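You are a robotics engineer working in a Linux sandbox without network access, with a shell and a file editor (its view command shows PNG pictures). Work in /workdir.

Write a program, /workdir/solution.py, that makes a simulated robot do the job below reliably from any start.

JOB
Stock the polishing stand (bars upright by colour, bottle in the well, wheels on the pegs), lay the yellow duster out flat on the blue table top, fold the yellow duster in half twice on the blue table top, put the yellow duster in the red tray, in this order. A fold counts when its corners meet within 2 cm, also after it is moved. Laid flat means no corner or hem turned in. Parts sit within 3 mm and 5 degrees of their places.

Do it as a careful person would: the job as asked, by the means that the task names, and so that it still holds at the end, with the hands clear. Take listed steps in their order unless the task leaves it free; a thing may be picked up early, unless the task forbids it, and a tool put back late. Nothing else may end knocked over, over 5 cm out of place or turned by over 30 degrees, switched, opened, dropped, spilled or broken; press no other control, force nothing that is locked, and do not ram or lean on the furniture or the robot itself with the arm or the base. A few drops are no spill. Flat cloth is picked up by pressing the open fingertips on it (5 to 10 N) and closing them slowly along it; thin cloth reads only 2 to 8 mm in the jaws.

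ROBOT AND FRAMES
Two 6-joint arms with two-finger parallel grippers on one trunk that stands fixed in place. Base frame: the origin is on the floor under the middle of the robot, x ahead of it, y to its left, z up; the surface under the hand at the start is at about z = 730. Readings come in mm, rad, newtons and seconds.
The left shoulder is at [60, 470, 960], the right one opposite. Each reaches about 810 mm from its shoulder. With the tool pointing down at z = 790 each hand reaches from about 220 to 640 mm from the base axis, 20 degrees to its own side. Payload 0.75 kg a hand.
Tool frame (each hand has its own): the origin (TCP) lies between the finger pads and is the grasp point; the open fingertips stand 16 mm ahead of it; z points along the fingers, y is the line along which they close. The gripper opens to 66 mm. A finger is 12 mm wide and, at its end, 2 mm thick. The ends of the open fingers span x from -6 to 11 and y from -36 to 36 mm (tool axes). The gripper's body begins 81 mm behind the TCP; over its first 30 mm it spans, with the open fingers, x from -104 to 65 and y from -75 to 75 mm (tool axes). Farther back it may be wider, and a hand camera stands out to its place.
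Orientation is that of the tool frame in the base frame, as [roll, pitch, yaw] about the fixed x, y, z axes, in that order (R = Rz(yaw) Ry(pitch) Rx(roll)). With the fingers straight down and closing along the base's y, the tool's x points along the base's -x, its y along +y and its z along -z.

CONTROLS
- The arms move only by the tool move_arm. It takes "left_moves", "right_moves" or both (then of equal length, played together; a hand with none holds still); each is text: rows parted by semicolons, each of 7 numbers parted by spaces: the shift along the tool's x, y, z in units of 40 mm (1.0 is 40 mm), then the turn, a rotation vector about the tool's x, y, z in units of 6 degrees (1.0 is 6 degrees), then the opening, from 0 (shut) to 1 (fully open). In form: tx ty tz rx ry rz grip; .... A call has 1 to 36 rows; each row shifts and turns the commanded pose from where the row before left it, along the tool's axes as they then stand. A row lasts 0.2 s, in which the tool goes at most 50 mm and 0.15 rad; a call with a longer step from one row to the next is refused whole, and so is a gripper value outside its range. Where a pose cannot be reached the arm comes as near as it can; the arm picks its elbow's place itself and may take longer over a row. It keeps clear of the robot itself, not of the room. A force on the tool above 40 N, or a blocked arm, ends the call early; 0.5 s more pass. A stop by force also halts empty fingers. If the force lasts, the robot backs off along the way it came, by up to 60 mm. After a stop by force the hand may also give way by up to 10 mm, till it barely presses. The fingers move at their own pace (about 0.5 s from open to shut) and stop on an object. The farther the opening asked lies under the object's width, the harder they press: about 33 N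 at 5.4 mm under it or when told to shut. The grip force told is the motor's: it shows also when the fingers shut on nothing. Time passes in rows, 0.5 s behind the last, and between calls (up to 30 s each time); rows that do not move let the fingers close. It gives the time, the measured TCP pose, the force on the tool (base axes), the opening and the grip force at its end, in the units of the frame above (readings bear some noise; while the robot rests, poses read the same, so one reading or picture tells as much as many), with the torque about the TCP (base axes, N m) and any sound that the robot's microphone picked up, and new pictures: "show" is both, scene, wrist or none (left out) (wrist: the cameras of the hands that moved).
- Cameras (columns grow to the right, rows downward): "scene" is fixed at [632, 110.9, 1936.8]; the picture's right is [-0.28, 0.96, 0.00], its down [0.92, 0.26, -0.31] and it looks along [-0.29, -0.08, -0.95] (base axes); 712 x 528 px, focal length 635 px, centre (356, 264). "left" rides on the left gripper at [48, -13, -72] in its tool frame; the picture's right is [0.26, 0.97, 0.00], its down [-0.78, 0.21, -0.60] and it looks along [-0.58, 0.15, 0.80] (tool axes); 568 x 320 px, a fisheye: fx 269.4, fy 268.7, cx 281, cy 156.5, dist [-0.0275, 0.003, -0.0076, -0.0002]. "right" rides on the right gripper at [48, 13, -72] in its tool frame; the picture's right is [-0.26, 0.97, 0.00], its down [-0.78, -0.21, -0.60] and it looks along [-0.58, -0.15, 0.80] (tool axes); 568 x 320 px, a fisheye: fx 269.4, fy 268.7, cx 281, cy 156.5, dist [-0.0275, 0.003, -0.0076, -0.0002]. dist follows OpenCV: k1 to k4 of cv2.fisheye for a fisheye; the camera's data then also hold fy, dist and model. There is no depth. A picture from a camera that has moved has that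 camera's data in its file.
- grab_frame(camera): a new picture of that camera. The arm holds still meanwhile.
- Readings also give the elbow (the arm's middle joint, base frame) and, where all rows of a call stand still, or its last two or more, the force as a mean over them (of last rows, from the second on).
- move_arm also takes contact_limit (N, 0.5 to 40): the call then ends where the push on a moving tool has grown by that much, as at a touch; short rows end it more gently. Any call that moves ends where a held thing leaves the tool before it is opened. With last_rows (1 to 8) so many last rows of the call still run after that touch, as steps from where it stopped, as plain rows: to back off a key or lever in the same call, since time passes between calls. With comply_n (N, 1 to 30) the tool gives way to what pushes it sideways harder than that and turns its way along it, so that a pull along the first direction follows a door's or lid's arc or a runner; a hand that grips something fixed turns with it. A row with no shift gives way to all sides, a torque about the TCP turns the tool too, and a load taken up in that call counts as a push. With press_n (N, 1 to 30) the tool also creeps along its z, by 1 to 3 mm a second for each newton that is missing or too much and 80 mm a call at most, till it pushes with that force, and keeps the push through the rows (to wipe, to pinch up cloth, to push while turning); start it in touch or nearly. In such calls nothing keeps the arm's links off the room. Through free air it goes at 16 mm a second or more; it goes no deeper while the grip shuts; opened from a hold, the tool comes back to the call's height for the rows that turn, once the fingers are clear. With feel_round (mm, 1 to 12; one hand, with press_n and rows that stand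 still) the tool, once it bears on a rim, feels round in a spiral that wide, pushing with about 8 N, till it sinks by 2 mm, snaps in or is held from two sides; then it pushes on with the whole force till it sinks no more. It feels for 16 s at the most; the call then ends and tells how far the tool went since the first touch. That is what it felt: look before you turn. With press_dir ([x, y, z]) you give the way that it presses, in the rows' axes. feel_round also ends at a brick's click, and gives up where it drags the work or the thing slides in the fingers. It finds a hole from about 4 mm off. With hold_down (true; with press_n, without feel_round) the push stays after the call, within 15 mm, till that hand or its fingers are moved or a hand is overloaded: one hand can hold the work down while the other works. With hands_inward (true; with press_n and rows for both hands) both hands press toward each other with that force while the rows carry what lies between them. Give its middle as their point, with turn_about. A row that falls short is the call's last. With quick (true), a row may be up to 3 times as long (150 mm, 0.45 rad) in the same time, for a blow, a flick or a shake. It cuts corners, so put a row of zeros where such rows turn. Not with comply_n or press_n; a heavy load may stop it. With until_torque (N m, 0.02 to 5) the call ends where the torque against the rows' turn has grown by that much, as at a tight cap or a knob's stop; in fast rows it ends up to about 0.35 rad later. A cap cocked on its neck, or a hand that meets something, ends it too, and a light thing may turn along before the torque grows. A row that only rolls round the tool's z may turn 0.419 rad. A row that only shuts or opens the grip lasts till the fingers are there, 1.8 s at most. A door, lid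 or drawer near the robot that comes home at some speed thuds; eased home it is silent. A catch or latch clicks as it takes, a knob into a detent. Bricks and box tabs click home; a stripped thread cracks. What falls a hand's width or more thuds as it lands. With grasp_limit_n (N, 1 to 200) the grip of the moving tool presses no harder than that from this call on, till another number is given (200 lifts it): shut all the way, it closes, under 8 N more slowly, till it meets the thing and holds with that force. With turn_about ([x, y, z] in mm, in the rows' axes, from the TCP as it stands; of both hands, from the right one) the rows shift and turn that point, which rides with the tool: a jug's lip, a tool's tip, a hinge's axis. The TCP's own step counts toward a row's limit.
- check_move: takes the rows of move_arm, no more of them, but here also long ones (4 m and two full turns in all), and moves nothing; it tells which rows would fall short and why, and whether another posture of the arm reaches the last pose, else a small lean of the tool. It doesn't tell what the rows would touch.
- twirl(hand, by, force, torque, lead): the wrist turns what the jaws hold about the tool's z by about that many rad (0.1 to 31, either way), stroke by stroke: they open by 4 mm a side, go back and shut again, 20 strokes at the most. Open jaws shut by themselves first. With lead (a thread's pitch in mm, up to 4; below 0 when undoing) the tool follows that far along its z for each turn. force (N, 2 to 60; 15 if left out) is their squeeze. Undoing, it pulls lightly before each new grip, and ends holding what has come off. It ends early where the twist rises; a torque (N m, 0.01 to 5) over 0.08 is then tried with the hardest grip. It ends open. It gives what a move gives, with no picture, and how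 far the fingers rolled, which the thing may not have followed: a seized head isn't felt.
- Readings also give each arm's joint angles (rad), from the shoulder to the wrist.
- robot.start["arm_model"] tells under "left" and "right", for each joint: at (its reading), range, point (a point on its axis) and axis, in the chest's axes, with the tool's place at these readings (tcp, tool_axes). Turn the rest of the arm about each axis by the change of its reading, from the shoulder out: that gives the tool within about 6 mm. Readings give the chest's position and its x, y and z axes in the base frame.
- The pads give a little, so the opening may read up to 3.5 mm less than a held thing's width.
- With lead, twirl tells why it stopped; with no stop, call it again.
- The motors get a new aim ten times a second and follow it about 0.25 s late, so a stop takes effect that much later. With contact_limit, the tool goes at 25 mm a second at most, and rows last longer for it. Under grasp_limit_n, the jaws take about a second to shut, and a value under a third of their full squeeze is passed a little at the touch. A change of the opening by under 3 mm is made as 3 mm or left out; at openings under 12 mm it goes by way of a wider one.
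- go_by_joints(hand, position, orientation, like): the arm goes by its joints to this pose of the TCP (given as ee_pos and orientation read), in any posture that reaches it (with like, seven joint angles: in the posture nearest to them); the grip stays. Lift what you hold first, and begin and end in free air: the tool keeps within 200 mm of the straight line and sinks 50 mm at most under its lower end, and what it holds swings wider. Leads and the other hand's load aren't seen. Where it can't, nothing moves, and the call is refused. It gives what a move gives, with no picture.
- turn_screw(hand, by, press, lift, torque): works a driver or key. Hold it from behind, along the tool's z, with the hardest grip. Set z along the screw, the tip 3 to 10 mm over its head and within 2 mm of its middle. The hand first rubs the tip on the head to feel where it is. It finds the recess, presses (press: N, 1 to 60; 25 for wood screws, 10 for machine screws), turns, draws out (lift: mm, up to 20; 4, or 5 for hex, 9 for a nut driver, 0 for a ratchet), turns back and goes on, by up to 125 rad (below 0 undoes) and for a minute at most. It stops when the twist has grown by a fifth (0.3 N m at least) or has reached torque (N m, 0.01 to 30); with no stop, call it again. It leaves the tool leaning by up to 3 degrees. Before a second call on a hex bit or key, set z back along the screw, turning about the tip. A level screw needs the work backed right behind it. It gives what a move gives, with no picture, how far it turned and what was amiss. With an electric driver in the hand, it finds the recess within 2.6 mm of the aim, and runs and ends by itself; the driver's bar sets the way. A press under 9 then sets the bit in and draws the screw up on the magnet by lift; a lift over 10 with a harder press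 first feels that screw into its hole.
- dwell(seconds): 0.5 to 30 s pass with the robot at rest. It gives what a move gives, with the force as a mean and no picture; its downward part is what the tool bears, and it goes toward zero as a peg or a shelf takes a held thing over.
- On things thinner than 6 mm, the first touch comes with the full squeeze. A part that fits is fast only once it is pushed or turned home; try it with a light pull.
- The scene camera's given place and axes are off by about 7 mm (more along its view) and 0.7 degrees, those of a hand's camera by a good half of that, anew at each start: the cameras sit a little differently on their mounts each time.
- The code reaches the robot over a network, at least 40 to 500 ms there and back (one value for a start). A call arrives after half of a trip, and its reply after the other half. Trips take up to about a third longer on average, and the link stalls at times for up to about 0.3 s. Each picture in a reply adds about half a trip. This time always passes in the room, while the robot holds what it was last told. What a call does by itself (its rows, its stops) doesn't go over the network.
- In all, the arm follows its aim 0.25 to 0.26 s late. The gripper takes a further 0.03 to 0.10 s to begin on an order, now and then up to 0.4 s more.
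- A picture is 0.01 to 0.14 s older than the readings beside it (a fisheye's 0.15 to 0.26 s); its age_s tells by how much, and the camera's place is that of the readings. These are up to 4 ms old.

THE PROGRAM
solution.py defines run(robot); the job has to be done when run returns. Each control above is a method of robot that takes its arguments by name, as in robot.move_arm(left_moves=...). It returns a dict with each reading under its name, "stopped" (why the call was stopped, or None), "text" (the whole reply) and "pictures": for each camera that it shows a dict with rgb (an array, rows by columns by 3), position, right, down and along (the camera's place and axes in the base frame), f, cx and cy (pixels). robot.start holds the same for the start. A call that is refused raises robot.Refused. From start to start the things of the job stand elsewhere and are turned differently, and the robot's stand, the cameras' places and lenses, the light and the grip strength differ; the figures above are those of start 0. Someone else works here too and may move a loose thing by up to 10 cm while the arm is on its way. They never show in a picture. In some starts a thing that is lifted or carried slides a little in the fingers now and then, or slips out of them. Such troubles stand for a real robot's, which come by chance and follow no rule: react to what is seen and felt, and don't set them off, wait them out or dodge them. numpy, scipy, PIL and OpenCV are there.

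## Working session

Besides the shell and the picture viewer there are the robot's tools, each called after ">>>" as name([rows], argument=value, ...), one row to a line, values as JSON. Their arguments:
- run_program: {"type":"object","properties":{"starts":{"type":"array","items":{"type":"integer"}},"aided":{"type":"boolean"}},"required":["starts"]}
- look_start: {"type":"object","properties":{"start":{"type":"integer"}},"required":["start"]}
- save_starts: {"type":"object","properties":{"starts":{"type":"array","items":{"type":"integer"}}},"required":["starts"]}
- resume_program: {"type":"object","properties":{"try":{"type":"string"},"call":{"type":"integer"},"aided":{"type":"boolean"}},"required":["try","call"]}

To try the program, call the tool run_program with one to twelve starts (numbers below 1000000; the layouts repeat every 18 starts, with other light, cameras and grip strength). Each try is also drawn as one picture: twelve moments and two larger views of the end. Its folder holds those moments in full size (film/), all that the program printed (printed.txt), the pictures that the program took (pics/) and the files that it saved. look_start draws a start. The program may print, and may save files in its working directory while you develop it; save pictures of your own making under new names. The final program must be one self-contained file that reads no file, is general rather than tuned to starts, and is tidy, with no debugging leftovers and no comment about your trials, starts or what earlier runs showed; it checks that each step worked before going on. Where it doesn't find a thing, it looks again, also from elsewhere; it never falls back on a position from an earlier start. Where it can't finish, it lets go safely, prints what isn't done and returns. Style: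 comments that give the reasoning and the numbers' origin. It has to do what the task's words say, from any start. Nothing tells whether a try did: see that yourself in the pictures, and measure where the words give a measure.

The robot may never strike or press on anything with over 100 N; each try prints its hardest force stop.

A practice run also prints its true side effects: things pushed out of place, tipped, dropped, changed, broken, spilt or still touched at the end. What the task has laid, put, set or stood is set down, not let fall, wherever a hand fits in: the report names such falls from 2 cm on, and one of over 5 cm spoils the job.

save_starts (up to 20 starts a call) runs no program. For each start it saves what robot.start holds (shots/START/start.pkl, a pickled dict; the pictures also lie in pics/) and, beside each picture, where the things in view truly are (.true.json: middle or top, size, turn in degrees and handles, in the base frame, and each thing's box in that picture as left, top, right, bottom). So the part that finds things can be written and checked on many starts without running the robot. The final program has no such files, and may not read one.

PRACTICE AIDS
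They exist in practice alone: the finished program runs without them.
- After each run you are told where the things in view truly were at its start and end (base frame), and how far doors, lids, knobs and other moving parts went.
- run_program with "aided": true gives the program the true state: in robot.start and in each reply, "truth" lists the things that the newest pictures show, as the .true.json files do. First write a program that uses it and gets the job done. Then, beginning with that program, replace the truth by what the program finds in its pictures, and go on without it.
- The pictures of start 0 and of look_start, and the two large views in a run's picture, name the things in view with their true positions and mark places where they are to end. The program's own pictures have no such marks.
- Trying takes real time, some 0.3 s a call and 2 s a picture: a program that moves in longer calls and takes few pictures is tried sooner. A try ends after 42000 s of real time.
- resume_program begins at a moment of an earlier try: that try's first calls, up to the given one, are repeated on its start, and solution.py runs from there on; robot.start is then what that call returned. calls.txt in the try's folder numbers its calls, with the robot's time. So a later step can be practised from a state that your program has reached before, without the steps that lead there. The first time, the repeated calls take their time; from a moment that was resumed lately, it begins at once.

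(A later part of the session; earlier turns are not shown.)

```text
truly, at the start (base frame, mm): compound bar middle [349.0, -169.0, 766.0], turned 67.0 degrees; compound bar middle [390.0, -274.0, 766.0], turned -53.0 degrees; compound bar middle [391.0, -39.0, 766.0], turned -106.0 degrees; felt wheel middle [259.0, -108.0, 739.0], turned 2.0 degrees; felt wheel middle [256.0, -188.0, 739.0], turned 94.0 degrees; felt wheel middle [317.0, -275.0, 739.0], turned 72.0 degrees; polish bottle middle [299.0, -360.0, 770.0], turned -42.0 degrees; yellow duster middle [465.0, 96.0, 748.0], its own corners [[476.0, 79.0, 731.0], [472.0, -24.0, 731.0], [410.0, 77.0, 790.0], [485.0, 240.0, 731.0]], 27% lying open; blue table top top [442.0, 80.0, 730.0], turned 90.0 degrees; red tray top [400.0, 375.0, 734.0], turned 90.0 degrees
truly, at the end (base frame, mm): compound bar middle [512.0, -142.0, 774.0], turned 90.0 degrees; compound bar middle [512.0, -202.0, 774.0], turned 90.0 degrees; compound bar middle [513.0, -261.0, 774.0], turned -89.0 degrees; felt wheel middle [450.0, -314.0, 747.0], turned 156.0 degrees; felt wheel middle [450.0, -230.0, 747.0], turned 111.0 degrees; felt wheel middle [450.0, -146.0, 747.0], turned 47.0 degrees; polish bottle middle [511.0, -330.0, 778.0], turned -17.0 degrees; yellow duster middle [412.0, 75.0, 732.0], its own corners [[545.0, 232.0, 735.0], [552.0, -29.0, 731.0], [278.0, -78.0, 731.0], [258.0, 203.0, 740.0]], 99% lying open; blue table top top [442.0, 80.0, 730.0], turned 90.0 degrees; red tray top [400.0, 375.0, 734.0], turned 90.0 degrees; brown spares box left lid wing middle [282.0, -685.0, 731.0], turned to 0.0 degrees (shut 90.0, open 0.0); brown spares box lid flap middle [378.0, -586.0, 731.0], turned to 0.0 degrees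 (shut 90.0, open 0.0); brown spares box lid middle [378.0, -688.0, 731.0], turned to 0.0 degrees (shut 90.0, open 0.0); white tray middle [142.0, 682.0, 740.0], turned 0.0 degrees; brown spares box left back ear middle [272.0, -795.0, 731.0], turned to 0.0 degrees (shut 90.0, open 0.0); brown spares box back wall middle [378.0, -795.0, 731.0], turned to -0.0 degrees (shut 90.0, open 0.0)
truly, parts that move: brown spares box left lid wing turns from 90 (shut) to 0 (open) degrees: 0 at the start, 0 to 0 on the way, 0 at the end; brown spares box lid flap turns from 90 (shut) to 0 (open) degrees: 0 at the start, 0 to 0 on the way, 0 at the end; brown spares box lid turns from 90 (shut) to 0 (open) degrees: 0 at the start, 0 to 0 on the way, 0 at the end; brown spares box left back ear turns from 90 (shut) to 0 (open) degrees: 0 at the start, 0 to 0 on the way, 0 at the end; brown spares box back wall turns from 90 (shut) to 0 (open) degrees: -0 at the start, -0 to -0 on the way, -0 at the end; brown spares box right lid wing turns from 90 (shut) to 0 (open) degrees: 0 at the start, 0 to 0 on the way, 0 at the end
The duster came out untidy, and is spread anew.
The duster came out untidy, and is spread anew.

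start 228: the program ran to its end; ended at 793 s after 344 calls; force stops 1, the hardest at 40 N; side effects: none; picture: runs/170_start228/film.png
truly, at the start (base frame, mm): compound bar middle [317.0, -146.0, 766.0], turned -97.0 degrees; compound bar middle [318.0, -277.0, 766.0], turned -119.0 degrees; compound bar middle [337.0, -82.0, 766.0], turned 106.0 degrees; felt wheel middle [254.0, -140.0, 739.0], turned -4.0 degrees; felt wheel middle [236.0, -265.0, 739.0], turned 100.0 degrees; felt wheel middle [296.0, -342.0, 739.0], turned 86.0 degrees; polish bottle middle [274.0, -411.0, 770.0], turned 124.0 degrees; yellow duster middle [437.0, 41.0, 744.0], its own corners [[463.0, 10.0, 731.0], [443.0, -96.0, 733.0], [366.0, 31.0, 746.0], [494.0, 161.0, 731.0]], 28% lying open; blue table top top [393.0, 30.0, 730.0], turned 90.0 degrees; red tray top [350.0, 325.0, 734.0], turned 90.0 degrees; red tray middle [350.0, 325.0, 742.0], turned -90.0 degrees
truly, at the end (base frame, mm): compound bar middle [461.0, -193.0, 774.0], turned -90.0 degrees; compound bar middle [461.0, -251.0, 774.0], turned -90.0 degrees; compound bar middle [463.0, -313.0, 774.0], turned 90.0 degrees; felt wheel middle [400.0, -196.0, 747.0], turned 0.0 degrees; felt wheel middle [400.0, -280.0, 747.0], turned -105.0 degrees; felt wheel middle [400.0, -364.0, 747.0], turned 71.0 degrees; polish bottle middle [461.0, -380.0, 778.0], turned 149.0 degrees; yellow duster middle [349.0, 318.0, 738.0], its own corners [[410.0, 244.0, 735.0], [415.0, 260.0, 754.0], [420.0, 241.0, 742.0], [414.0, 244.0, 740.0]], 27% lying open; blue table top top [393.0, 30.0, 730.0], turned 90.0 degrees; red tray top [350.0, 325.0, 734.0], turned 90.0 degrees; brown spares box lid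 flap middle [328.0, -637.0, 731.0], turned to 0.0 degrees (shut 90.0, open 0.0); brown spares box left lid wing middle [232.0, -735.0, 731.0], turned to 0.0 degrees (shut 90.0, open 0.0); brown spares box lid middle [328.0, -738.0, 731.0], turned to 0.0 degrees (shut 90.0, open 0.0); brown spares box right lid wing middle [424.0, -735.0, 731.0], turned to 0.0 degrees (shut 90.0, open 0.0); white tray middle [92.0, 632.0, 740.0], turned 0.0 degrees; brown spares box back wall middle [328.0, -845.0, 731.0], turned to -0.0 degrees (shut 90.0, open 0.0)
truly, parts that move: brown spares box lid flap turns from 90 (shut) to 0 (open) degrees: 0 at the start, 0 to 0 on the way, 0 at the end; brown spares box left lid wing turns from 90 (shut) to 0 (open) degrees: 0 at the start, 0 to 0 on the way, 0 at the end; brown spares box lid turns from 90 (shut) to 0 (open) degrees: 0 at the start, 0 to 0 on the way, 0 at the end; brown spares box right lid wing turns from 90 (shut) to 0 (open) degrees: 0 at the start, 0 to 0 on the way, 0 at the end; brown spares box back wall turns from 90 (shut) to 0 (open) degrees: -0 at the start, -0 to -0 on the way, -0 at the end; brown spares box left back ear turns from 90 (shut) to 0 (open) degrees: 0 at the start, 0 to 0 on the way, 0 at the end; brown spares box right back ear turns from 90 (shut) to 0 (open) degrees: 0 at the start, 0 to 0 on the way, 0 at the end; brown spares box left side turns from 90 (shut) to 0 (open) degrees: 0 at the start, 0 to 0 on the way, 0 at the end
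```

```bash
cd /workdir; python3 dev/seq.py 170 | cut -c1-420; cd dev; python3 t127.py 170 | cut -c1-170
```

```text
212 29T48R48W48T43T61W71F83I83L100I100S101 FLAT!47T32R33T!35T60W81R71T46T41T49R49T48T47T47W67R66T39T44T27T!29T35T30T30T29T33T26T26T30T24T29
213 30T34T50W81F101 FLAT47T38W46R48W52T40W!41R39W47W92I97S100 FLAT!96S100 FLAT61T41T37T42W49
214 31T51T35W47F75L92L97S100 FLAT95I95F86L99S101 FLAT93F97S100 FLAT97S101 FLAT96F!96L95F98
215 29T61W77F!32I31T63F64L99I99S101 FLAT!46T48R49W!48F!30I31T43T31T32T32T41T56R50T36T32T26T23T43T35T45W48F43W!43
216 30T39T45W!44W71L!72W98I99L96I98O57L100S101 FLAT33R33W31W49L56R55R55W99I100F!98I97F96I96L95L98I99F99I99O63L100I100L100
217 29T58W72L75O50I50W99I99S102 FLAT33T38T61W!37R35W75L!81L86F100I99L98I98S100 FLAT!100 FLAT!100 FLAT!100 FLAT!100 FLAT!100 FLAT!100 FLAT!!26T15T50T38T29T40T65W77
218 31T51T38R42W57R54W77F43I43W99I99L98I98O61I61L96I96L99I98S101 FLAT94I94L93I93O54I54W96I96L33T49W80L!82F65I65W98I99S101 FLAT!!
219 29T62W84F!84F!50W!41T45T53T40R40T46W!42R42R42F32I32W!33T36T46T54T55W58F!60F67R63L94I94F60R60I61W93L92I93O!34I35T48R48W!51
220 29T49W61W56F100I100S102 FLAT!47T41R48W99I100S101L99I100S101 FLAT!50T50W51L48W52L52T41W77L94I94L!93I96L97I97O53
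223 30T44T32T43W79F71I71L98S100 FLAT96F82W99I99L96I97O58I58L97S100 FLAT50T32W28T48R50W34T43T59T56R55T56T48
226 26T45W!46W76L!77L!77L83F93I94L101I101S102 FLAT59T55L99I99L97I97S99 FLAT44W45W46W47T55W61W71R71W95I95L98I99S101
228 28T46W97I98S101L!100I100S101 FLAT
170_213 #0 s-1 ty1 z   2,  1,  1,  2 w  3.70 3.40| R   7, 13,  0 L -12,  2, -5 | 26/26    6, 12,  0   -3,-12,  2    7,  6,  8
170_214 #0 s-1 ty0 z  11,  8,  1,  3 w  3.00 3.00| R   1, -6,  3 L  -1, -3,  6
170_216 #0 s-1 ty0 z  17,  1,  5,  4 w  4.50 5.50| R   4, -5,  0 L   7,-10,  0 | 22/19    4, -5,  0    2, 14, 10   -2,  2, 15 | 19/17
170_217 #0 s-1 ty0 z   7,  1, 16,  1 w  6.60 2.40| R  13, -6, -5 L  -2, -2, 24
170_218 #0 s-1 ty0 z  19,  4, 15,  4 w  3.30 3.30| R  31,-35,  1 L  -9,-15, 26
170_213 #1 s-1 ty1 z  12,  1,  1,  1 w  4.70 4.80| R  10,  5, -5 L   7,  2, -2 | 24/22   10,  4, -5    8,  2, 11    5, 21, 10
170_213 #2 s-1 ty1 z   1,  1,  1,  1 w  5.00 3.50| R  34, 17, -7 L   0, 16, -1
170_217 #7 s-1 ty1 z   1,  1,  1, 11 w  4.60 4.60| R   8,  6, -3 L   5, 11, 11 | 27/20    8,  5, -3   -2,  5, 11   -2, 20, 17
170_218 #1 s-1 ty0 z   1,  1,  1,  1 w  4.50 3.60| R  10, -8, -8 L  -4, -5,  6 | 38/33   12,-10, -4  -14, 10, 16  -10,  9, 19
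170_212 #0 s+1 ty0 z   1,  5,  1,  7 w  2.20 3.00| R   9, -3,  6 L   2, -4,  0
170_215 #0 s+1 ty0 z   1,  7, 10,  1 w  2.60 2.00| R   3, -8,  5 L   5,-13, 10
170_220 #0 s+1 ty0 z  27,  1,  1,  5 w  4.70 2.30| R  42,-47,  0 L   7, -5,  4
170_223 #0 s+1 ty0 z   1,  5, 21,  9 w  2.20 2.90| R   6, -6,  6 L   0,-24, 24
170_226 #0 s+1 ty0 z   4,  1,  9,  1 w  2.90 2.90| R  10, -2,  0 L   2, -2,  7
170_228 #0 s+1 ty1 z   8,  8,  1, 18 w  4.20 3.80| R   6,  4, 12 L   6,  3,  3 | 22/13    6,  2,  7   13, -2, 10    5,  7, 20 | 25/20
170_214 #1 s+1 ty1 z   7, 11,  2,  5 w  3.00 3.00| R   4,  6, 12 L  10,  3, 11
170_214 #2 s+1 ty1 z   6,  1,  7,  4 w  3.00 3.30| R   3,  7, -1 L   3,  1,  6
170_214 #3 s+1 ty1 z   3,  1,  1,  1 w  4.40 4.80| R   1,  0,  2 L   6,  2,  0
170_220 #1 s+1 ty0 z   1,  8, 23,  1 w  2.70 3.90| R   4, -2,  8 L  -9,-31, 20
170_223 #1 s+1 ty1 z  10, 16, 15, 15 w  3.80 3.80| R -15, -1, 21 L   2, 18, 19
170_226 #1 s+1 ty0 z   7,  9, 10,  1 w  2.20 2.20| R  14, 12,  0 L -15, 14, -7
```

```bash
cd /workdir && for d in runs/170_*; do echo "== ${d: -3}"; grep -E "= fold|= into|PACKET|FLARE|UNFOLDED|NOT FLAT|ONE LAYER|overhang|Error" $d/out.txt | sed -E 's/^\[([0-9]+) [^]]*\]/\1/; s/FLARE VIEW \[[^]]*\] \[[^]]*\] \[[^]]*\]/FL/; s/PACKET \[[^]]*\] \[[^]]*\] \[[^]]*\]/P/; s/= fold_first \[\[.*\]\] top/F1/; s/= fold_second \[\[.*\]\] top/F2/; s/ +/ /g' | tr '\n' ';' | cut -c1-1100; echo; done
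```

```text
== 212
330 FL [7.1 0. ];332 FL [ 0. 36.8];353 P [27.0] 39.79;379 UNFOLDED ;

== 213
258 FL [73.5 0. ];260 FL [ 0. -250.7];281 P [27.0] 14.43;283 P [2.5] 15.02;286 overhang 30.07 skew -0.94;297 F2 36 GAP [26 26] [148. 153.] short 13 fill 0.982 -1 True;299 P [5.0] 51.48;360 UNFOLDED L;535 FL [52.5 0. ];537 FL [ 0. -0.4];558 P [27.0] 3.23;560 P [2.5] 14.30;563 overhang 33.06 skew -4.20;570 F2 32 GAP [(12, 11), (13, 12)] [147. 279.] short 8 fill 0.997 -1 False;570 overhang 33.67 skew -4.23;581 F2 24 GAP [24 22] [147. 148.] short 8 fill 0.996 0 True;583 P [5.0] 25.87;644 UNFOLDED L;682 FL [65.1 0. ];684 FL [ 0. 31.5];728 UNFOLDED L;

== 214
436 FL [72.6 0. ];438 FL [ 0. 36.9];459 P [27.0] 36.85;485 UNFOLDED L;548 FL [40.5 0. ];550 FL [ 0. 45.7];571 P [27.0] 37.27;613 UNFOLDED L;652 FL [-397.5 0. ];654 FL [ 0. 41.5];675 P [27.0] 49.25;717 UNFOLDED L;757 FL [54.9 0. ];759 FL [ 0. 42.8];780 P [27.0] 35.85;822 UNFOLDED L;

== 215
415 FL [0. 0.];417 FL [0. 0.];438 P [27.0] 36.94;464 UNFOLDED ;

== 216
438 FL [-4. 55.5];440 FL [0. 0.];461 P [27.0] 12.29;463 P [2.5] 2.35;464 overhang 27.31 skew 1.09;475 F2 23 GAP [22 19] [148. 147.] short 5 fill 1.002 5 True;477 P [5.0] 15.39;487 = into_tray [[-74, -60, 17], [-71, -67, 5], [-74, -74, 6], [-72, -57, 14]] top 24 GAP [19 17] [148. 147.] short 5 fill 1.000 2 True;489 P [9.0] 18.21;500 UNFOLDED T;

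== 217
342 FL [40.7 42.1];344 FL [ 0. -0.8];365 P [27.0] 7.21;367 P [2.5] 3.81;368 overhang 33.30 skew -1.25;379 F2 41 GAP [21 20] [146. 173.] short 2 fill 0.992 -1 False;405 UNFOLDED W;580 FL [ 56.2 187. ];588 FL [ 60.2 -155.3];596 FL [ 55.2 128.2];604 FL [ 54. 100.7];612 FL [ 51.8 135.6];620 FL [ 58.7 -21.3];628 FL [ 58. 463.4];630 FL [ 0. 58.];651 P [27.0] 2.56;653 P [2.5] 9.92;654 overhang 32.64 skew 2.15;657 ONE LAYER 1.80;661 F2 48 GAP [(10, 10), (17, 1)] [145. 276.] short 10 fill 0.991 -2 False;661 overhang 33.32 skew -1.82;672 F2 21 GAP [27 20] [147. 147.] short 7 fill 0.996 -2 True;674 P [5.0] 26.32;694 UNFOLDED ;

== 218
432 FL [20.3 0. ];434 FL [0. 0.];455 P [27.0] 27.96;481 UNFOLDED L;690 FL [29.2 0. ];692 FL [0. 0.];713 P [27.0] 4.35;715 P [2.5] 4.50;718 overhang 32.87 skew -2.32;721 ONE LAYER 1.80;725 F2 40 GAP [(15, 13), (12, 10)] [144. 285.] short 9 fill 0.995 3 False;725 overhang 32.84 skew -1.64;728 ONE LAYER 1.80;732 F2 39 GAP [(15, 13), (11, 8)] [145. 287.] short 11 fill 0.994 3 False;732 overhang 32.81 skew -2.92;743 F2 39 GAP [38 33] [146. 148.] short 6 fill 0.999 2 True;745 P [5.0] 54.78;

== 219

== 220
328 FL [11.8 0. ];330 FL [ 0. 70.5];351 P [27.0] 26.47;377 UNFOLDED ;495 FL [-8.5 0. ];497 FL [ 0. 18.9];518 P [27.0] 49.90;554 UNFOLDED ;

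== 223
345 FL [0. 0.];347 FL [0. 0.];368 P [27.0] 38.35;410 UNFOLDED L;562 FL [0. 0.];564 FL [0. 0.];585 P [27.0] 37.32;627 UNFOLDED L;

== 226
342 FL [49.2 0. ];344 FL [ 0. 26.];365 P [27.0] 38.77;407 UNFOLDED L;510 FL [53.8 0. ];512 FL [ 0. 34.1];572 UNFOLDED L;

== 228
282 FL [0. 0.];284 FL [0. 0.];305 P [27.0] 2.32;308 P [2.5] 7.60;311 overhang 26.04 skew -3.41;322 F2 21 GAP [22 13] [153. 148.] short 10 fill 0.993 4 True;324 P [5.0] 13.73;336 = into_tray [[74, -70, 5], [79, -54, 24], [84, -72, 12], [78, -70, 10]] top 26 GAP [25 20] [151. 148.] short 5 fill 1.002 -2 True;338 P [9.0] 17.79;
```

```bash
cd /workdir/dev && cat > t142.py <<'E'
from off import *
import re,glob,ast,sys
def cases(g='170'):
  for d in sorted(glob.glob('/workdir/runs/%s_*'%g)):
    for l in open(d+'/out.txt'):
        if 'FLARE VIEW' in l:
            (n,),m,way=[ast.literal_eval(x) for x in re.findall(r'\[[^\]]*\]',l)[1:4]]
            v=load(d+'/v%03d.pkl'%n); a=np.array([t for t in v.truth if t['name']=='yellow duster'][0]['own_corners'])
            yield d[-3:]+' %d'%n,v,np.array(m),np.array(way),a
if __name__=='__main__':
  ims=[];labels=[]
  for name,v,m,way,a in itertools.islice(cases(),0,27,3):
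    im=dots(img(v),v.project(a),1,r=3); im[~v.clear]//=2; ims.append(im); labels.append(name+' %d'%round(way[0]))
  show(ims,3,1,labels,'/workdir/v/b.png')
E
python3 t142.py; cat > t143.py <<'E'
from off import *
import re,glob,ast,sys
from t137 import edges
def cases(g='170'):
  for d in sorted(glob.glob('/workdir/runs/%s_*'%g)):
    for l in open(d+'/out.txt'):
        if 'PACKET' in l:
            ns,c,out,(h,)=([ast.literal_eval(x) for x in re.findall(r'\[[^\]]*\]',l)[1:5]]+[[5]])[:4]
            v=load(d+'/v%03d.pkl'%ns[0]); a=np.array([t for t in v.truth if t['name']=='yellow duster'][0]['own_corners']); a=a[norm(a[:,:2]-c)<120]
            yield d[-3:]+' %d'%ns[0],v,np.array(c),np.array(out),h,a
if __name__=='__main__':
  R=[]
  for name,v,c,out,h,a in cases(sys.argv[1]):
    rgb,E,D,axes=edges(v,c,out,h); g=norm(a[:,None]-a).max(); g2=norm((a[:,None]-a)[...,:2]).max(); s=cloth_in(v,h); m=s.corner_gap(c,out)
    im=rgb.clip(0,255).astype(np.uint8).copy(); dots(im,((s.found-c)@axes[:2]*2+60)[:,::-1],1,r=2)
    R.append((h,g,im,'%s h%d g%d/%d m%d'%(name[:3],h,g,g2,m)))
  R.sort(key=lambda r:r[:2]); show([r[2] for r in R],8,1.1,[r[3] for r in R])
E
python3 t143.py 170
```

```text
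(no output)
```

View /workdir/v/b.png

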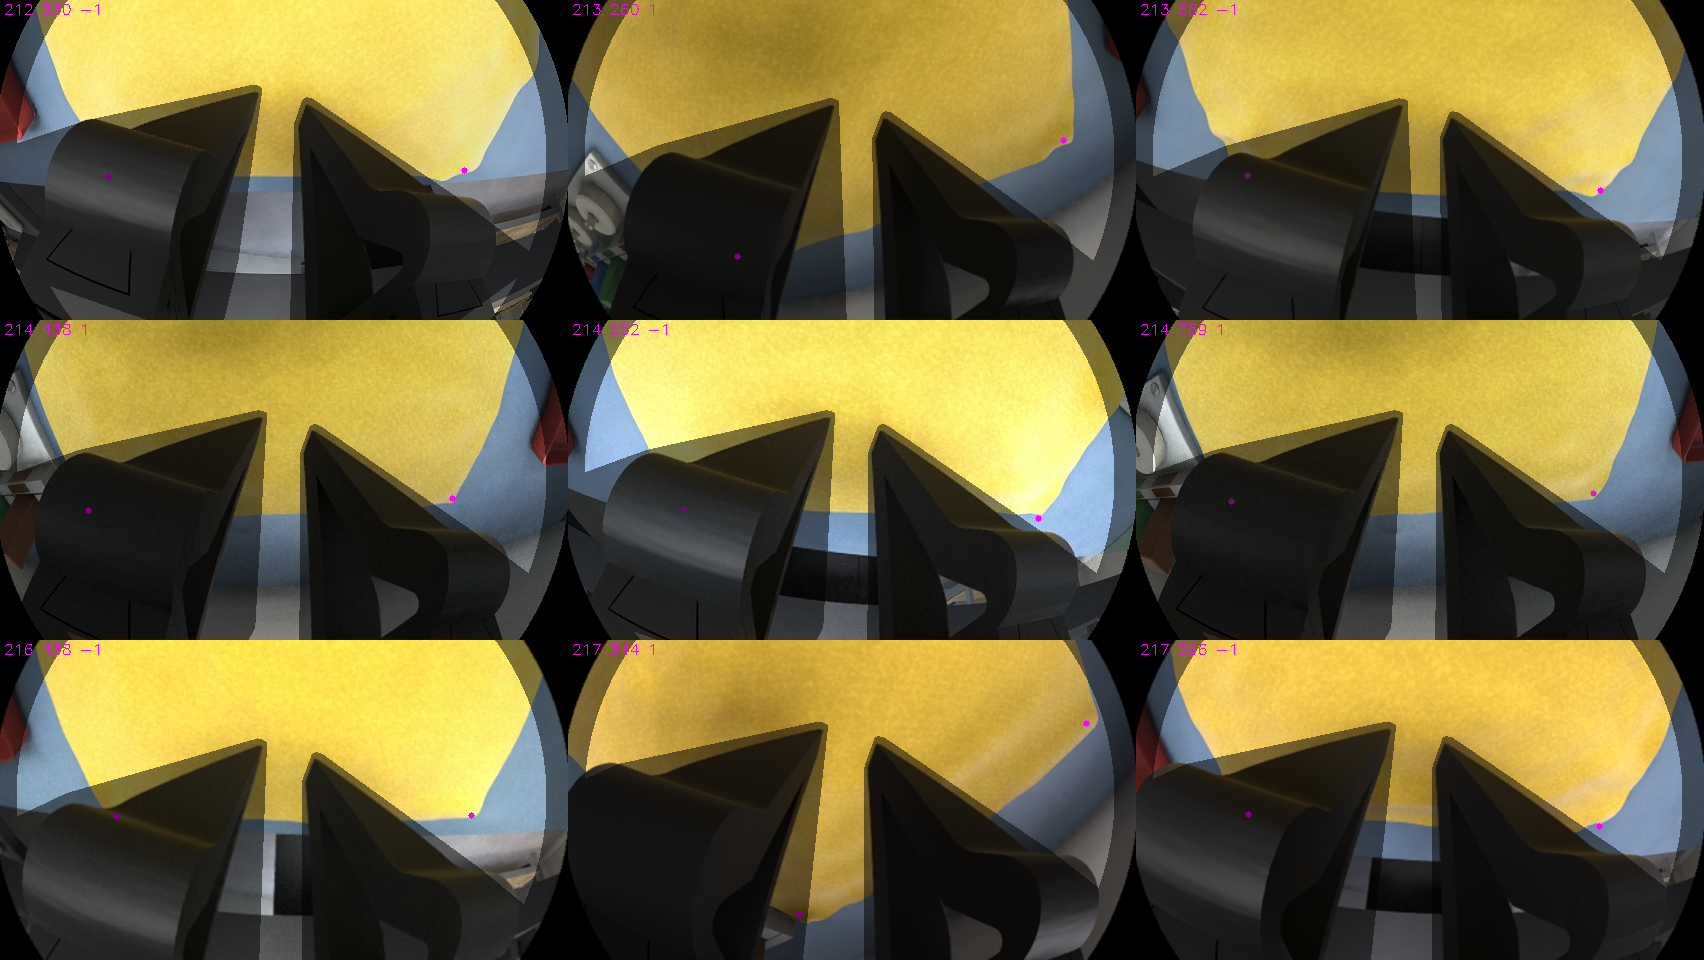

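View /workdir/v/a.png

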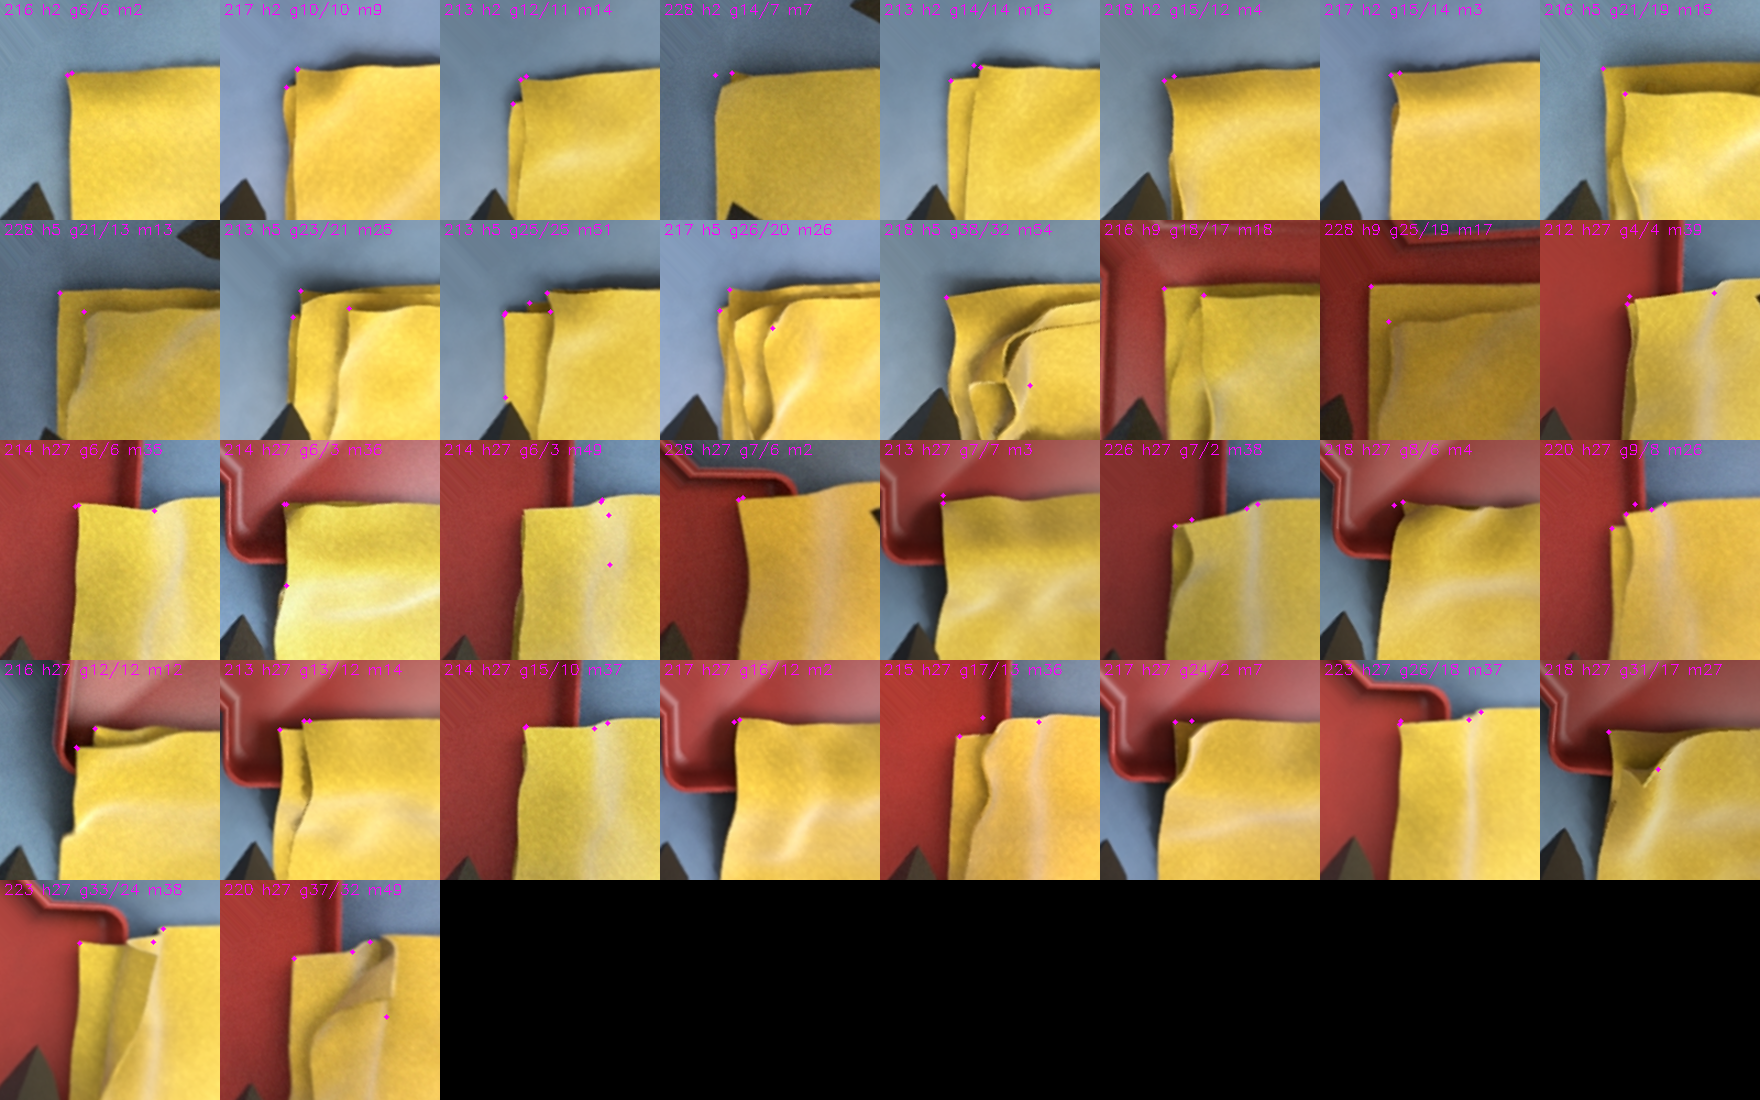

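```bash
cd /workdir/dev && cat > t144.py <<'E'
import re,glob,numpy as np,pickle,sys
from t127 import C,f,G
rows=[]
for d in sorted(glob.glob("/workdir/runs/16[5-9]_*")+glob.glob("/workdir/runs/17*_*")):
    try: L=open(d+'/out.txt').read().split('\n')
    except: continue
    I=[i for i,l in enumerate(L) if l.endswith('] FLAT')]
    for n,(i,j) in enumerate(zip(I,I[1:]+[len(L)])):
        S=[[x for x in L[i:j] if re.search(p,x)] for p in ('= (fold_first|_ordered)','= fold_second','= into_tray','] grip','overhang','] laid')]
        if not (S[0] and S[1] and S[3]): continue
        a=C(d,L[i]); loc=a[:,:2]-a[:,:2].mean(0); side=-1 if any('side -1' in x for x in L[i:j]) else 1
        o=[np.argmax(loc@(s[0]*side,s[1])) for s in ((-1,-1),(1,-1),(1,1),(-1,1))]
        M=np.array([side,1,1]); b=C(d,S[0][-1])[o]*M; c=C(d,S[1][-1])[o]*M
        if np.linalg.norm(b[1]-b[0])>17 or np.linalg.norm(b[2]-b[3])>17 or G(c)>100: continue
        g=S[3][-1].split()
        t='%s s%+d ov%2.0f w%.1f d%2.0f l%3s n%d| R %s L %s z%2d| %2d  %s  %s'%(d.split('/')[-1][:3]+'_'+d[-3:],side,float(S[4][-1].split()[4]),float(g[4]),float(g[6]),g[8],len(S[4]),f(b[1]-b[0]),f(b[2]-b[3]),b[3,2],G(c),f(c[2]-c[0]),f(c[3]-c[0]))
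        if S[2]: e=C(d,S[2][-1])[o]*M; t+=' | %2d %s %s'%(G(e),f(e[2,1:]-e[0,1:]),f(e[3,1:]-e[0,1:]))
        rows.append(t)
print('\n'.join(rows))
E
python3 t144.py; grep -B7 "UNFOLDED $" ../runs/170_start212/out.txt | cut -c1-150
```

```text
165_144 s+1 ov21 w1.5 d14 l -2 n1| R   2,  1,  0 L   2,  0,  2 z42| 88   -9, 87,  6   -9, 14, 19 | 73  70,  7  18, 15
165_157 s+1 ov23 w2.4 d17 l 16 n1| R   8, -4,  1 L   5, -4, 11 z26| 18    5, -1, 11    1,  2, 16 | 20   8,  9  15,  9
166_163 s+1 ov27 w2.5 d20 l -8 n1| R   8,  1,  1 L   4, -8,  2 z21| 27    2,-19, 12   -3,-22, 12 | 18  -4, 17  -6, 17
167_180 s+1 ov26 w2.2 d20 l  2 n1| R   1, -3,  7 L   0, -6, 15 z24| 12   -8, -7,  1   -7, -3,  7 | 16  -8,  1   7,  5
167_186 s+1 ov26 w2.4 d17 l 18 n1| R   5, -3,  9 L   1, -2,  6 z29|  7    3, -6,  3    2, -4,  6 |  8  -6,  5  -1,  5
167_187 s+1 ov24 w2.2 d17 l  4 n1| R   5,  3, 10 L -13,-10,  3 z28| 26  -12,-12, 12    0,-15, 21 | 19   0,  9  -2, 19
167_193 s+1 ov25 w2.3 d19 l 18 n1| R  -2, -5,  0 L   8,  0,  5 z37| 11    0,-10,  4   -7, -5,  6 | 12  -7,  4   4,  6
169_201 s+1 ov28 w2.2 d27 l 40 n1| R   2, -1,  8 L   4,  1,  1 z16| 16   -2, -2, 13   -6,  3, 14
169_204 s+1 ov26 w2.6 d20 l 18 n1| R   8,  5,  2 L   9, -6,  4 z30| 12    5, -4,  4   -1, -2,  8
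169_205 s+1 ov24 w2.4 d17 l  4 n1| R  -5,  2, 10 L   2, -4,  3 z21| 22   -5,-16, 14    4,-10,  8
169_209 s-1 ov18 w3.0 d11 l  6 n1| R -16, -1, -3 L   4, -8, -1 z32| 23   -1,-22,  7   -5,-20, 11
170_213 s-1 ov30 w2.3 d21 l -8 n1| R   7, 13,  0 L -12,  2, -5 z24| 26   -3,-12,  2    7,  6,  8
170_213 s-1 ov34 w2.3 d26 l -6 n2| R  10,  5, -5 L   7,  2, -2 z12| 24    8,  2, 11    5, 21, 10
170_216 s-1 ov27 w2.2 d18 l -8 n1| R   4, -5,  0 L   7,-10,  0 z31| 22    2, 14, 10   -2,  2, 15 | 19  10,  9   7, 12
170_217 s-1 ov33 w2.4 d25 l -6 n2| R   8,  6, -3 L   5, 11, 11 z 8| 27   -2,  5, 11   -2, 20, 17
170_218 s-1 ov33 w3.3 d25 l 18 n3| R  10, -8, -8 L  -4, -5,  6 z 9| 38  -14, 10, 16  -10,  9, 19
170_228 s+1 ov26 w2.3 d18 l -8 n1| R   6,  4, 12 L   6,  3,  3 z23| 22   13, -2, 10    5,  7, 20 | 25  -3,  7  16, 19
[355 843s 1278w] SLIDE -1.42 [400.9 254. ] [414.9 183.9] 0.00
[359 852s 1286w] pressed left [401.7 251.7 731.6] [ 0.7 -2.2  1.6] [-1.9  0.4 11.3] heading -35.11 lean 0.00
[363 861s 1302w] SLIDE -90.35 [415.8 190.2] [414.9 183.6] 0.00
[367 870s 1311w] pressed left [415.8 188.9 731.7] [-0.1 -1.2  1.7] [-0.6  0.8 11.6] heading 6.63 lean 0.00
[371 881s 1337w] SLIDE -118.30 [427.3 170.8] [388.  167.4] 0.00
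[375 890s 1346w] pressed left [426.3 169.9 731.9] [-1.1 -0.9  1.9] [-1.7  0.9 10.7] heading 18.28 lean 0.00
[379 903s 1379w] LOST () ['attempt', 'see_to_duster', '_unfold2', 'unfold', 'lay_by_top']
[379 903s 1379w] UNFOLDED 
```

```bash
cd /workdir/dev && python3 - <<'E'
s=open('t144.py').read()
s=s.replace("        if S[2]: e=","""        k=L.index(S[1][-1]); prev=[x for x in L[i:k] if '] = ' in x][-1]; b=C(d,prev)[o]*M
        t=t.split('|')[0]+' L4y-L1y %3d z%2d| L1 moved %s | L3 %s L4 %s | drift %s laid %s size %s'%(b[3,1]-b[0,1],b[3,2],f(c[0,:2]-b[0,:2]),f(c[2,1:]-c[0,1:]),f(c[3,1:]-c[0,1:]),[round(float(x.split()[5])) for x in L[i:k] if '] drift' in x][-2:],S[5][-1].split('laid')[1],re.findall(r'\\[\\d+\\. +\\d+\\.\\]',S[1][-1]))
        if 0: e=""")
open('t145.py','w').write(s)
E
python3 t145.py; diff /tmp/src_169/80_fold.py ../src/80_fold.py | grep -A12 -B12 "widths = " | cut -c1-170; ls ../runs/170_start228 | head -5; ls ../runs/170_start228/pics | wc -l
```

```text
165_144 s+1 ov21 w1.5 d14 l -2 n1 L4y-L1y 269 z42| L1 moved   1, -2 | L3  87,  6 L4  14, 19 | drift [] laid  1.50 [ 2.1  6.2 -6.9] size ['[149. 150.]']
165_157 s+1 ov23 w2.4 d17 l 16 n1 L4y-L1y 282 z26| L1 moved   2, -2 | L3  -1, 11 L4   2, 16 | drift [] laid  2.50 [ 2.6  8.7 -7.4] size ['[149. 149.]']
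166_163 s+1 ov27 w2.5 d20 l -8 n1 L4y-L1y 286 z21| L1 moved   1,  7 | L3 -19, 12 L4 -22, 12 | drift [] laid  2.70 [ 1.9  5.1 -4.5] size ['[148. 155.]']
167_180 s+1 ov26 w2.2 d20 l  2 n1 L4y-L1y 288 z24| L1 moved   2,  0 | L3  -7,  1 L4  -3,  7 | drift [0, 0] laid  2.40 [-2.   2.4 -1.5] size ['[150. 149.]']
167_186 s+1 ov26 w2.4 d17 l 18 n1 L4y-L1y 279 z29| L1 moved  -1,  0 | L3  -6,  3 L4  -4,  6 | drift [0, 2] laid  2.40 [-0.6  6.7 -4.1] size ['[148. 150.]']
167_187 s+1 ov24 w2.2 d17 l  4 n1 L4y-L1y 283 z28| L1 moved   1,  5 | L3 -12, 12 L4 -15, 21 | drift [0, 2] laid  2.20 [-0.9  4.2 -2.1] size ['[149. 154.]']
167_193 s+1 ov25 w2.3 d19 l 18 n1 L4y-L1y 276 z37| L1 moved  -2,  1 | L3 -10,  4 L4  -5,  6 | drift [1, 2] laid  2.30 [-1.   7.3 -5.8] size ['[148. 150.]']
169_201 s+1 ov28 w2.2 d27 l 40 n1 L4y-L1y 281 z16| L1 moved  -1,  7 | L3  -2, 13 L4   3, 14 | drift [7, 0] laid  2.20 [ 0.   3.1 -2.8] size ['[147. 148.]']
169_204 s+1 ov26 w2.6 d20 l 18 n1 L4y-L1y 289 z30| L1 moved   1,  1 | L3  -4,  4 L4  -2,  8 | drift [0, 0] laid  2.40 [-0.7  4.7 -4.8] size ['[148. 149.]']
169_205 s+1 ov24 w2.4 d17 l  4 n1 L4y-L1y 282 z21| L1 moved  -5, -1 | L3 -16, 14 L4 -10,  8 | drift [0, 0] laid  2.40 [-0.4  4.4 -3.7] size ['[150. 152.]']
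169_209 s-1 ov18 w3.0 d11 l  6 n1 L4y-L1y 280 z32| L1 moved   1,  1 | L3 -22,  7 L4 -20, 11 | drift [0, 0] laid  3.00 [-0.8  1.7 -4.3] size ['[147. 155.]']
170_213 s-1 ov30 w2.3 d21 l -8 n1 L4y-L1y 287 z24| L1 moved   1,  1 | L3 -12,  2 L4   6,  8 | drift [0, 0] laid  2.20 [-1.9  3.9 -3. ] size ['[148. 153.]']
170_213 s-1 ov34 w2.3 d26 l -6 n2 L4y-L1y 269 z23| L1 moved   0, -2 | L3   2, 11 L4  21, 10 | drift [0, 0] laid  2.30 [-0.8  3.2 -2.6] size ['[147. 148.]']
170_216 s-1 ov27 w2.2 d18 l -8 n1 L4y-L1y 289 z31| L1 moved   1,  0 | L3  14, 10 L4   2, 15 | drift [0, 0] laid  2.20 [-2.1  2.4 -5.8] size ['[148. 147.]']
170_217 s-1 ov33 w2.4 d25 l -6 n2 L4y-L1y 281 z27| L1 moved   1,  0 | L3   5, 11 L4  20, 17 | drift [-1, 0] laid  2.40 [-1.7  4.  -2.4] size ['[147. 147.]']
170_218 s-1 ov33 w3.3 d25 l 18 n3 L4y-L1y 281 z13| L1 moved   0,  2 | L3  10, 16 L4   9, 19 | drift [0, 0] laid  3.30 [-1.   2.1 -3.5] size ['[146. 148.]']
170_228 s+1 ov26 w2.3 d18 l -8 n1 L4y-L1y 287 z23| L1 moved   1,  1 | L3  -2, 10 L4   7, 20 | drift [0, 0] laid  2.30 [ 1.5  4.6 -5.5] size ['[153. 148.]']
<         # The first fold's bend takes 9 mm more of the half that comes to lie underneath.
<         centre, width = cloth.chord((left + right) / 2 + 4.5 * side * ahead, across, 24)
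---
>         # The bends of both folds take more of the half that comes to lie underneath, and the right hand falls 4 mm short.
>         right, left = right + (5 + side) * ahead, left + 3 * side * ahead
>         across = unit(left - right)
>         centre, width = cloth.chord((left + right) / 2, across, 24)
163c138
<         left, heading, low = left_of(ahead), angle_of(ahead), TRAY_FLOOR + 2.5
---
>         left, heading, low = left_of(ahead), angle_of(ahead), TRAY_FLOOR + 5.5
171,172c146,148
<         widths = closing(GAPE, 7)
<         self.play({arm: [hand(11, np.interp(width, (13, GAPE), (TRAY_RIM + 3, low)), width) for width in widths]}, {arm: widths})
---
>         # The lower finger is over the rim before the jaws are shut.
>         widths = np.r_[GAPE, GAPE - 4, closing(GAPE, 7)]
>         self.play({arm: [hand(11, TRAY_RIM + min(5, 9 * k - 9), width) for k, width in enumerate(widths)]}, {arm: widths})
174c150
<         if arm.width < 2.1:             # two layers read more, so one has stayed behind: draw the end to its place
---
>         if arm.width < 2.1:             # two layers read more
176d151
<             self.go(arm, arm.pose.moved(np.r_[np.clip(2 * (OVERHANG + 3 - self.overhang(cloth)), -6, 10) * left, 3]), speed=5)
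182,183c157,158
<         # The arc is 2 mm slack, lest it drag the lower half, and ends 1 mm far, since the end creeps back as it is let go.
<         radius, goal = HALF - depth - 2, at(hinge - (HALF - depth + 1) * left, 20)
---
>         radius = HALF - depth - 2       # a little slack, lest the lower half be dragged
calls.txt
ck024.pkl
ck182.pkl
ck183.pkl
ck194.pkl
146
```

```bash
cd /workdir/dev && python3 t141.py 170; for d in ../runs/170_*; do grep -E "SLIDE|UNFOLDED|= fold" $d/out.txt | awk '/SLIDE/{s=s" "int($5)} /= fold/{s=""} /UNFOLDED/{printf "%s -> %s;", s,$5}'; echo; done
```

```text
 -55 -1 -90 -118 -> ;
 -88 8 89 -> L; -90 7 83 -> L; -90 7 83 0 -> L;
 0 -> L; 0 -1 -90 -117 -> L; 0 -1 -90 -117 -1 -90 -126 -> L; 0 -1 -90 -117 -1 -90 -126 -2 -90 -114 -> L;
 -1 -90 -128 -> ;
 -> T;
 -89 -> W; -87 -> ;
 -70 49 -4 -> L;

 1 -89 -120 -> ; 1 -89 -120 -51 -1 -89 -118 -> ;
 -2 -90 -111 -> L; -2 -90 -111 -2 -91 -110 -> L;
 -1 -89 -49 -> L; -1 -89 -49 2 -90 -131 -> L;
```

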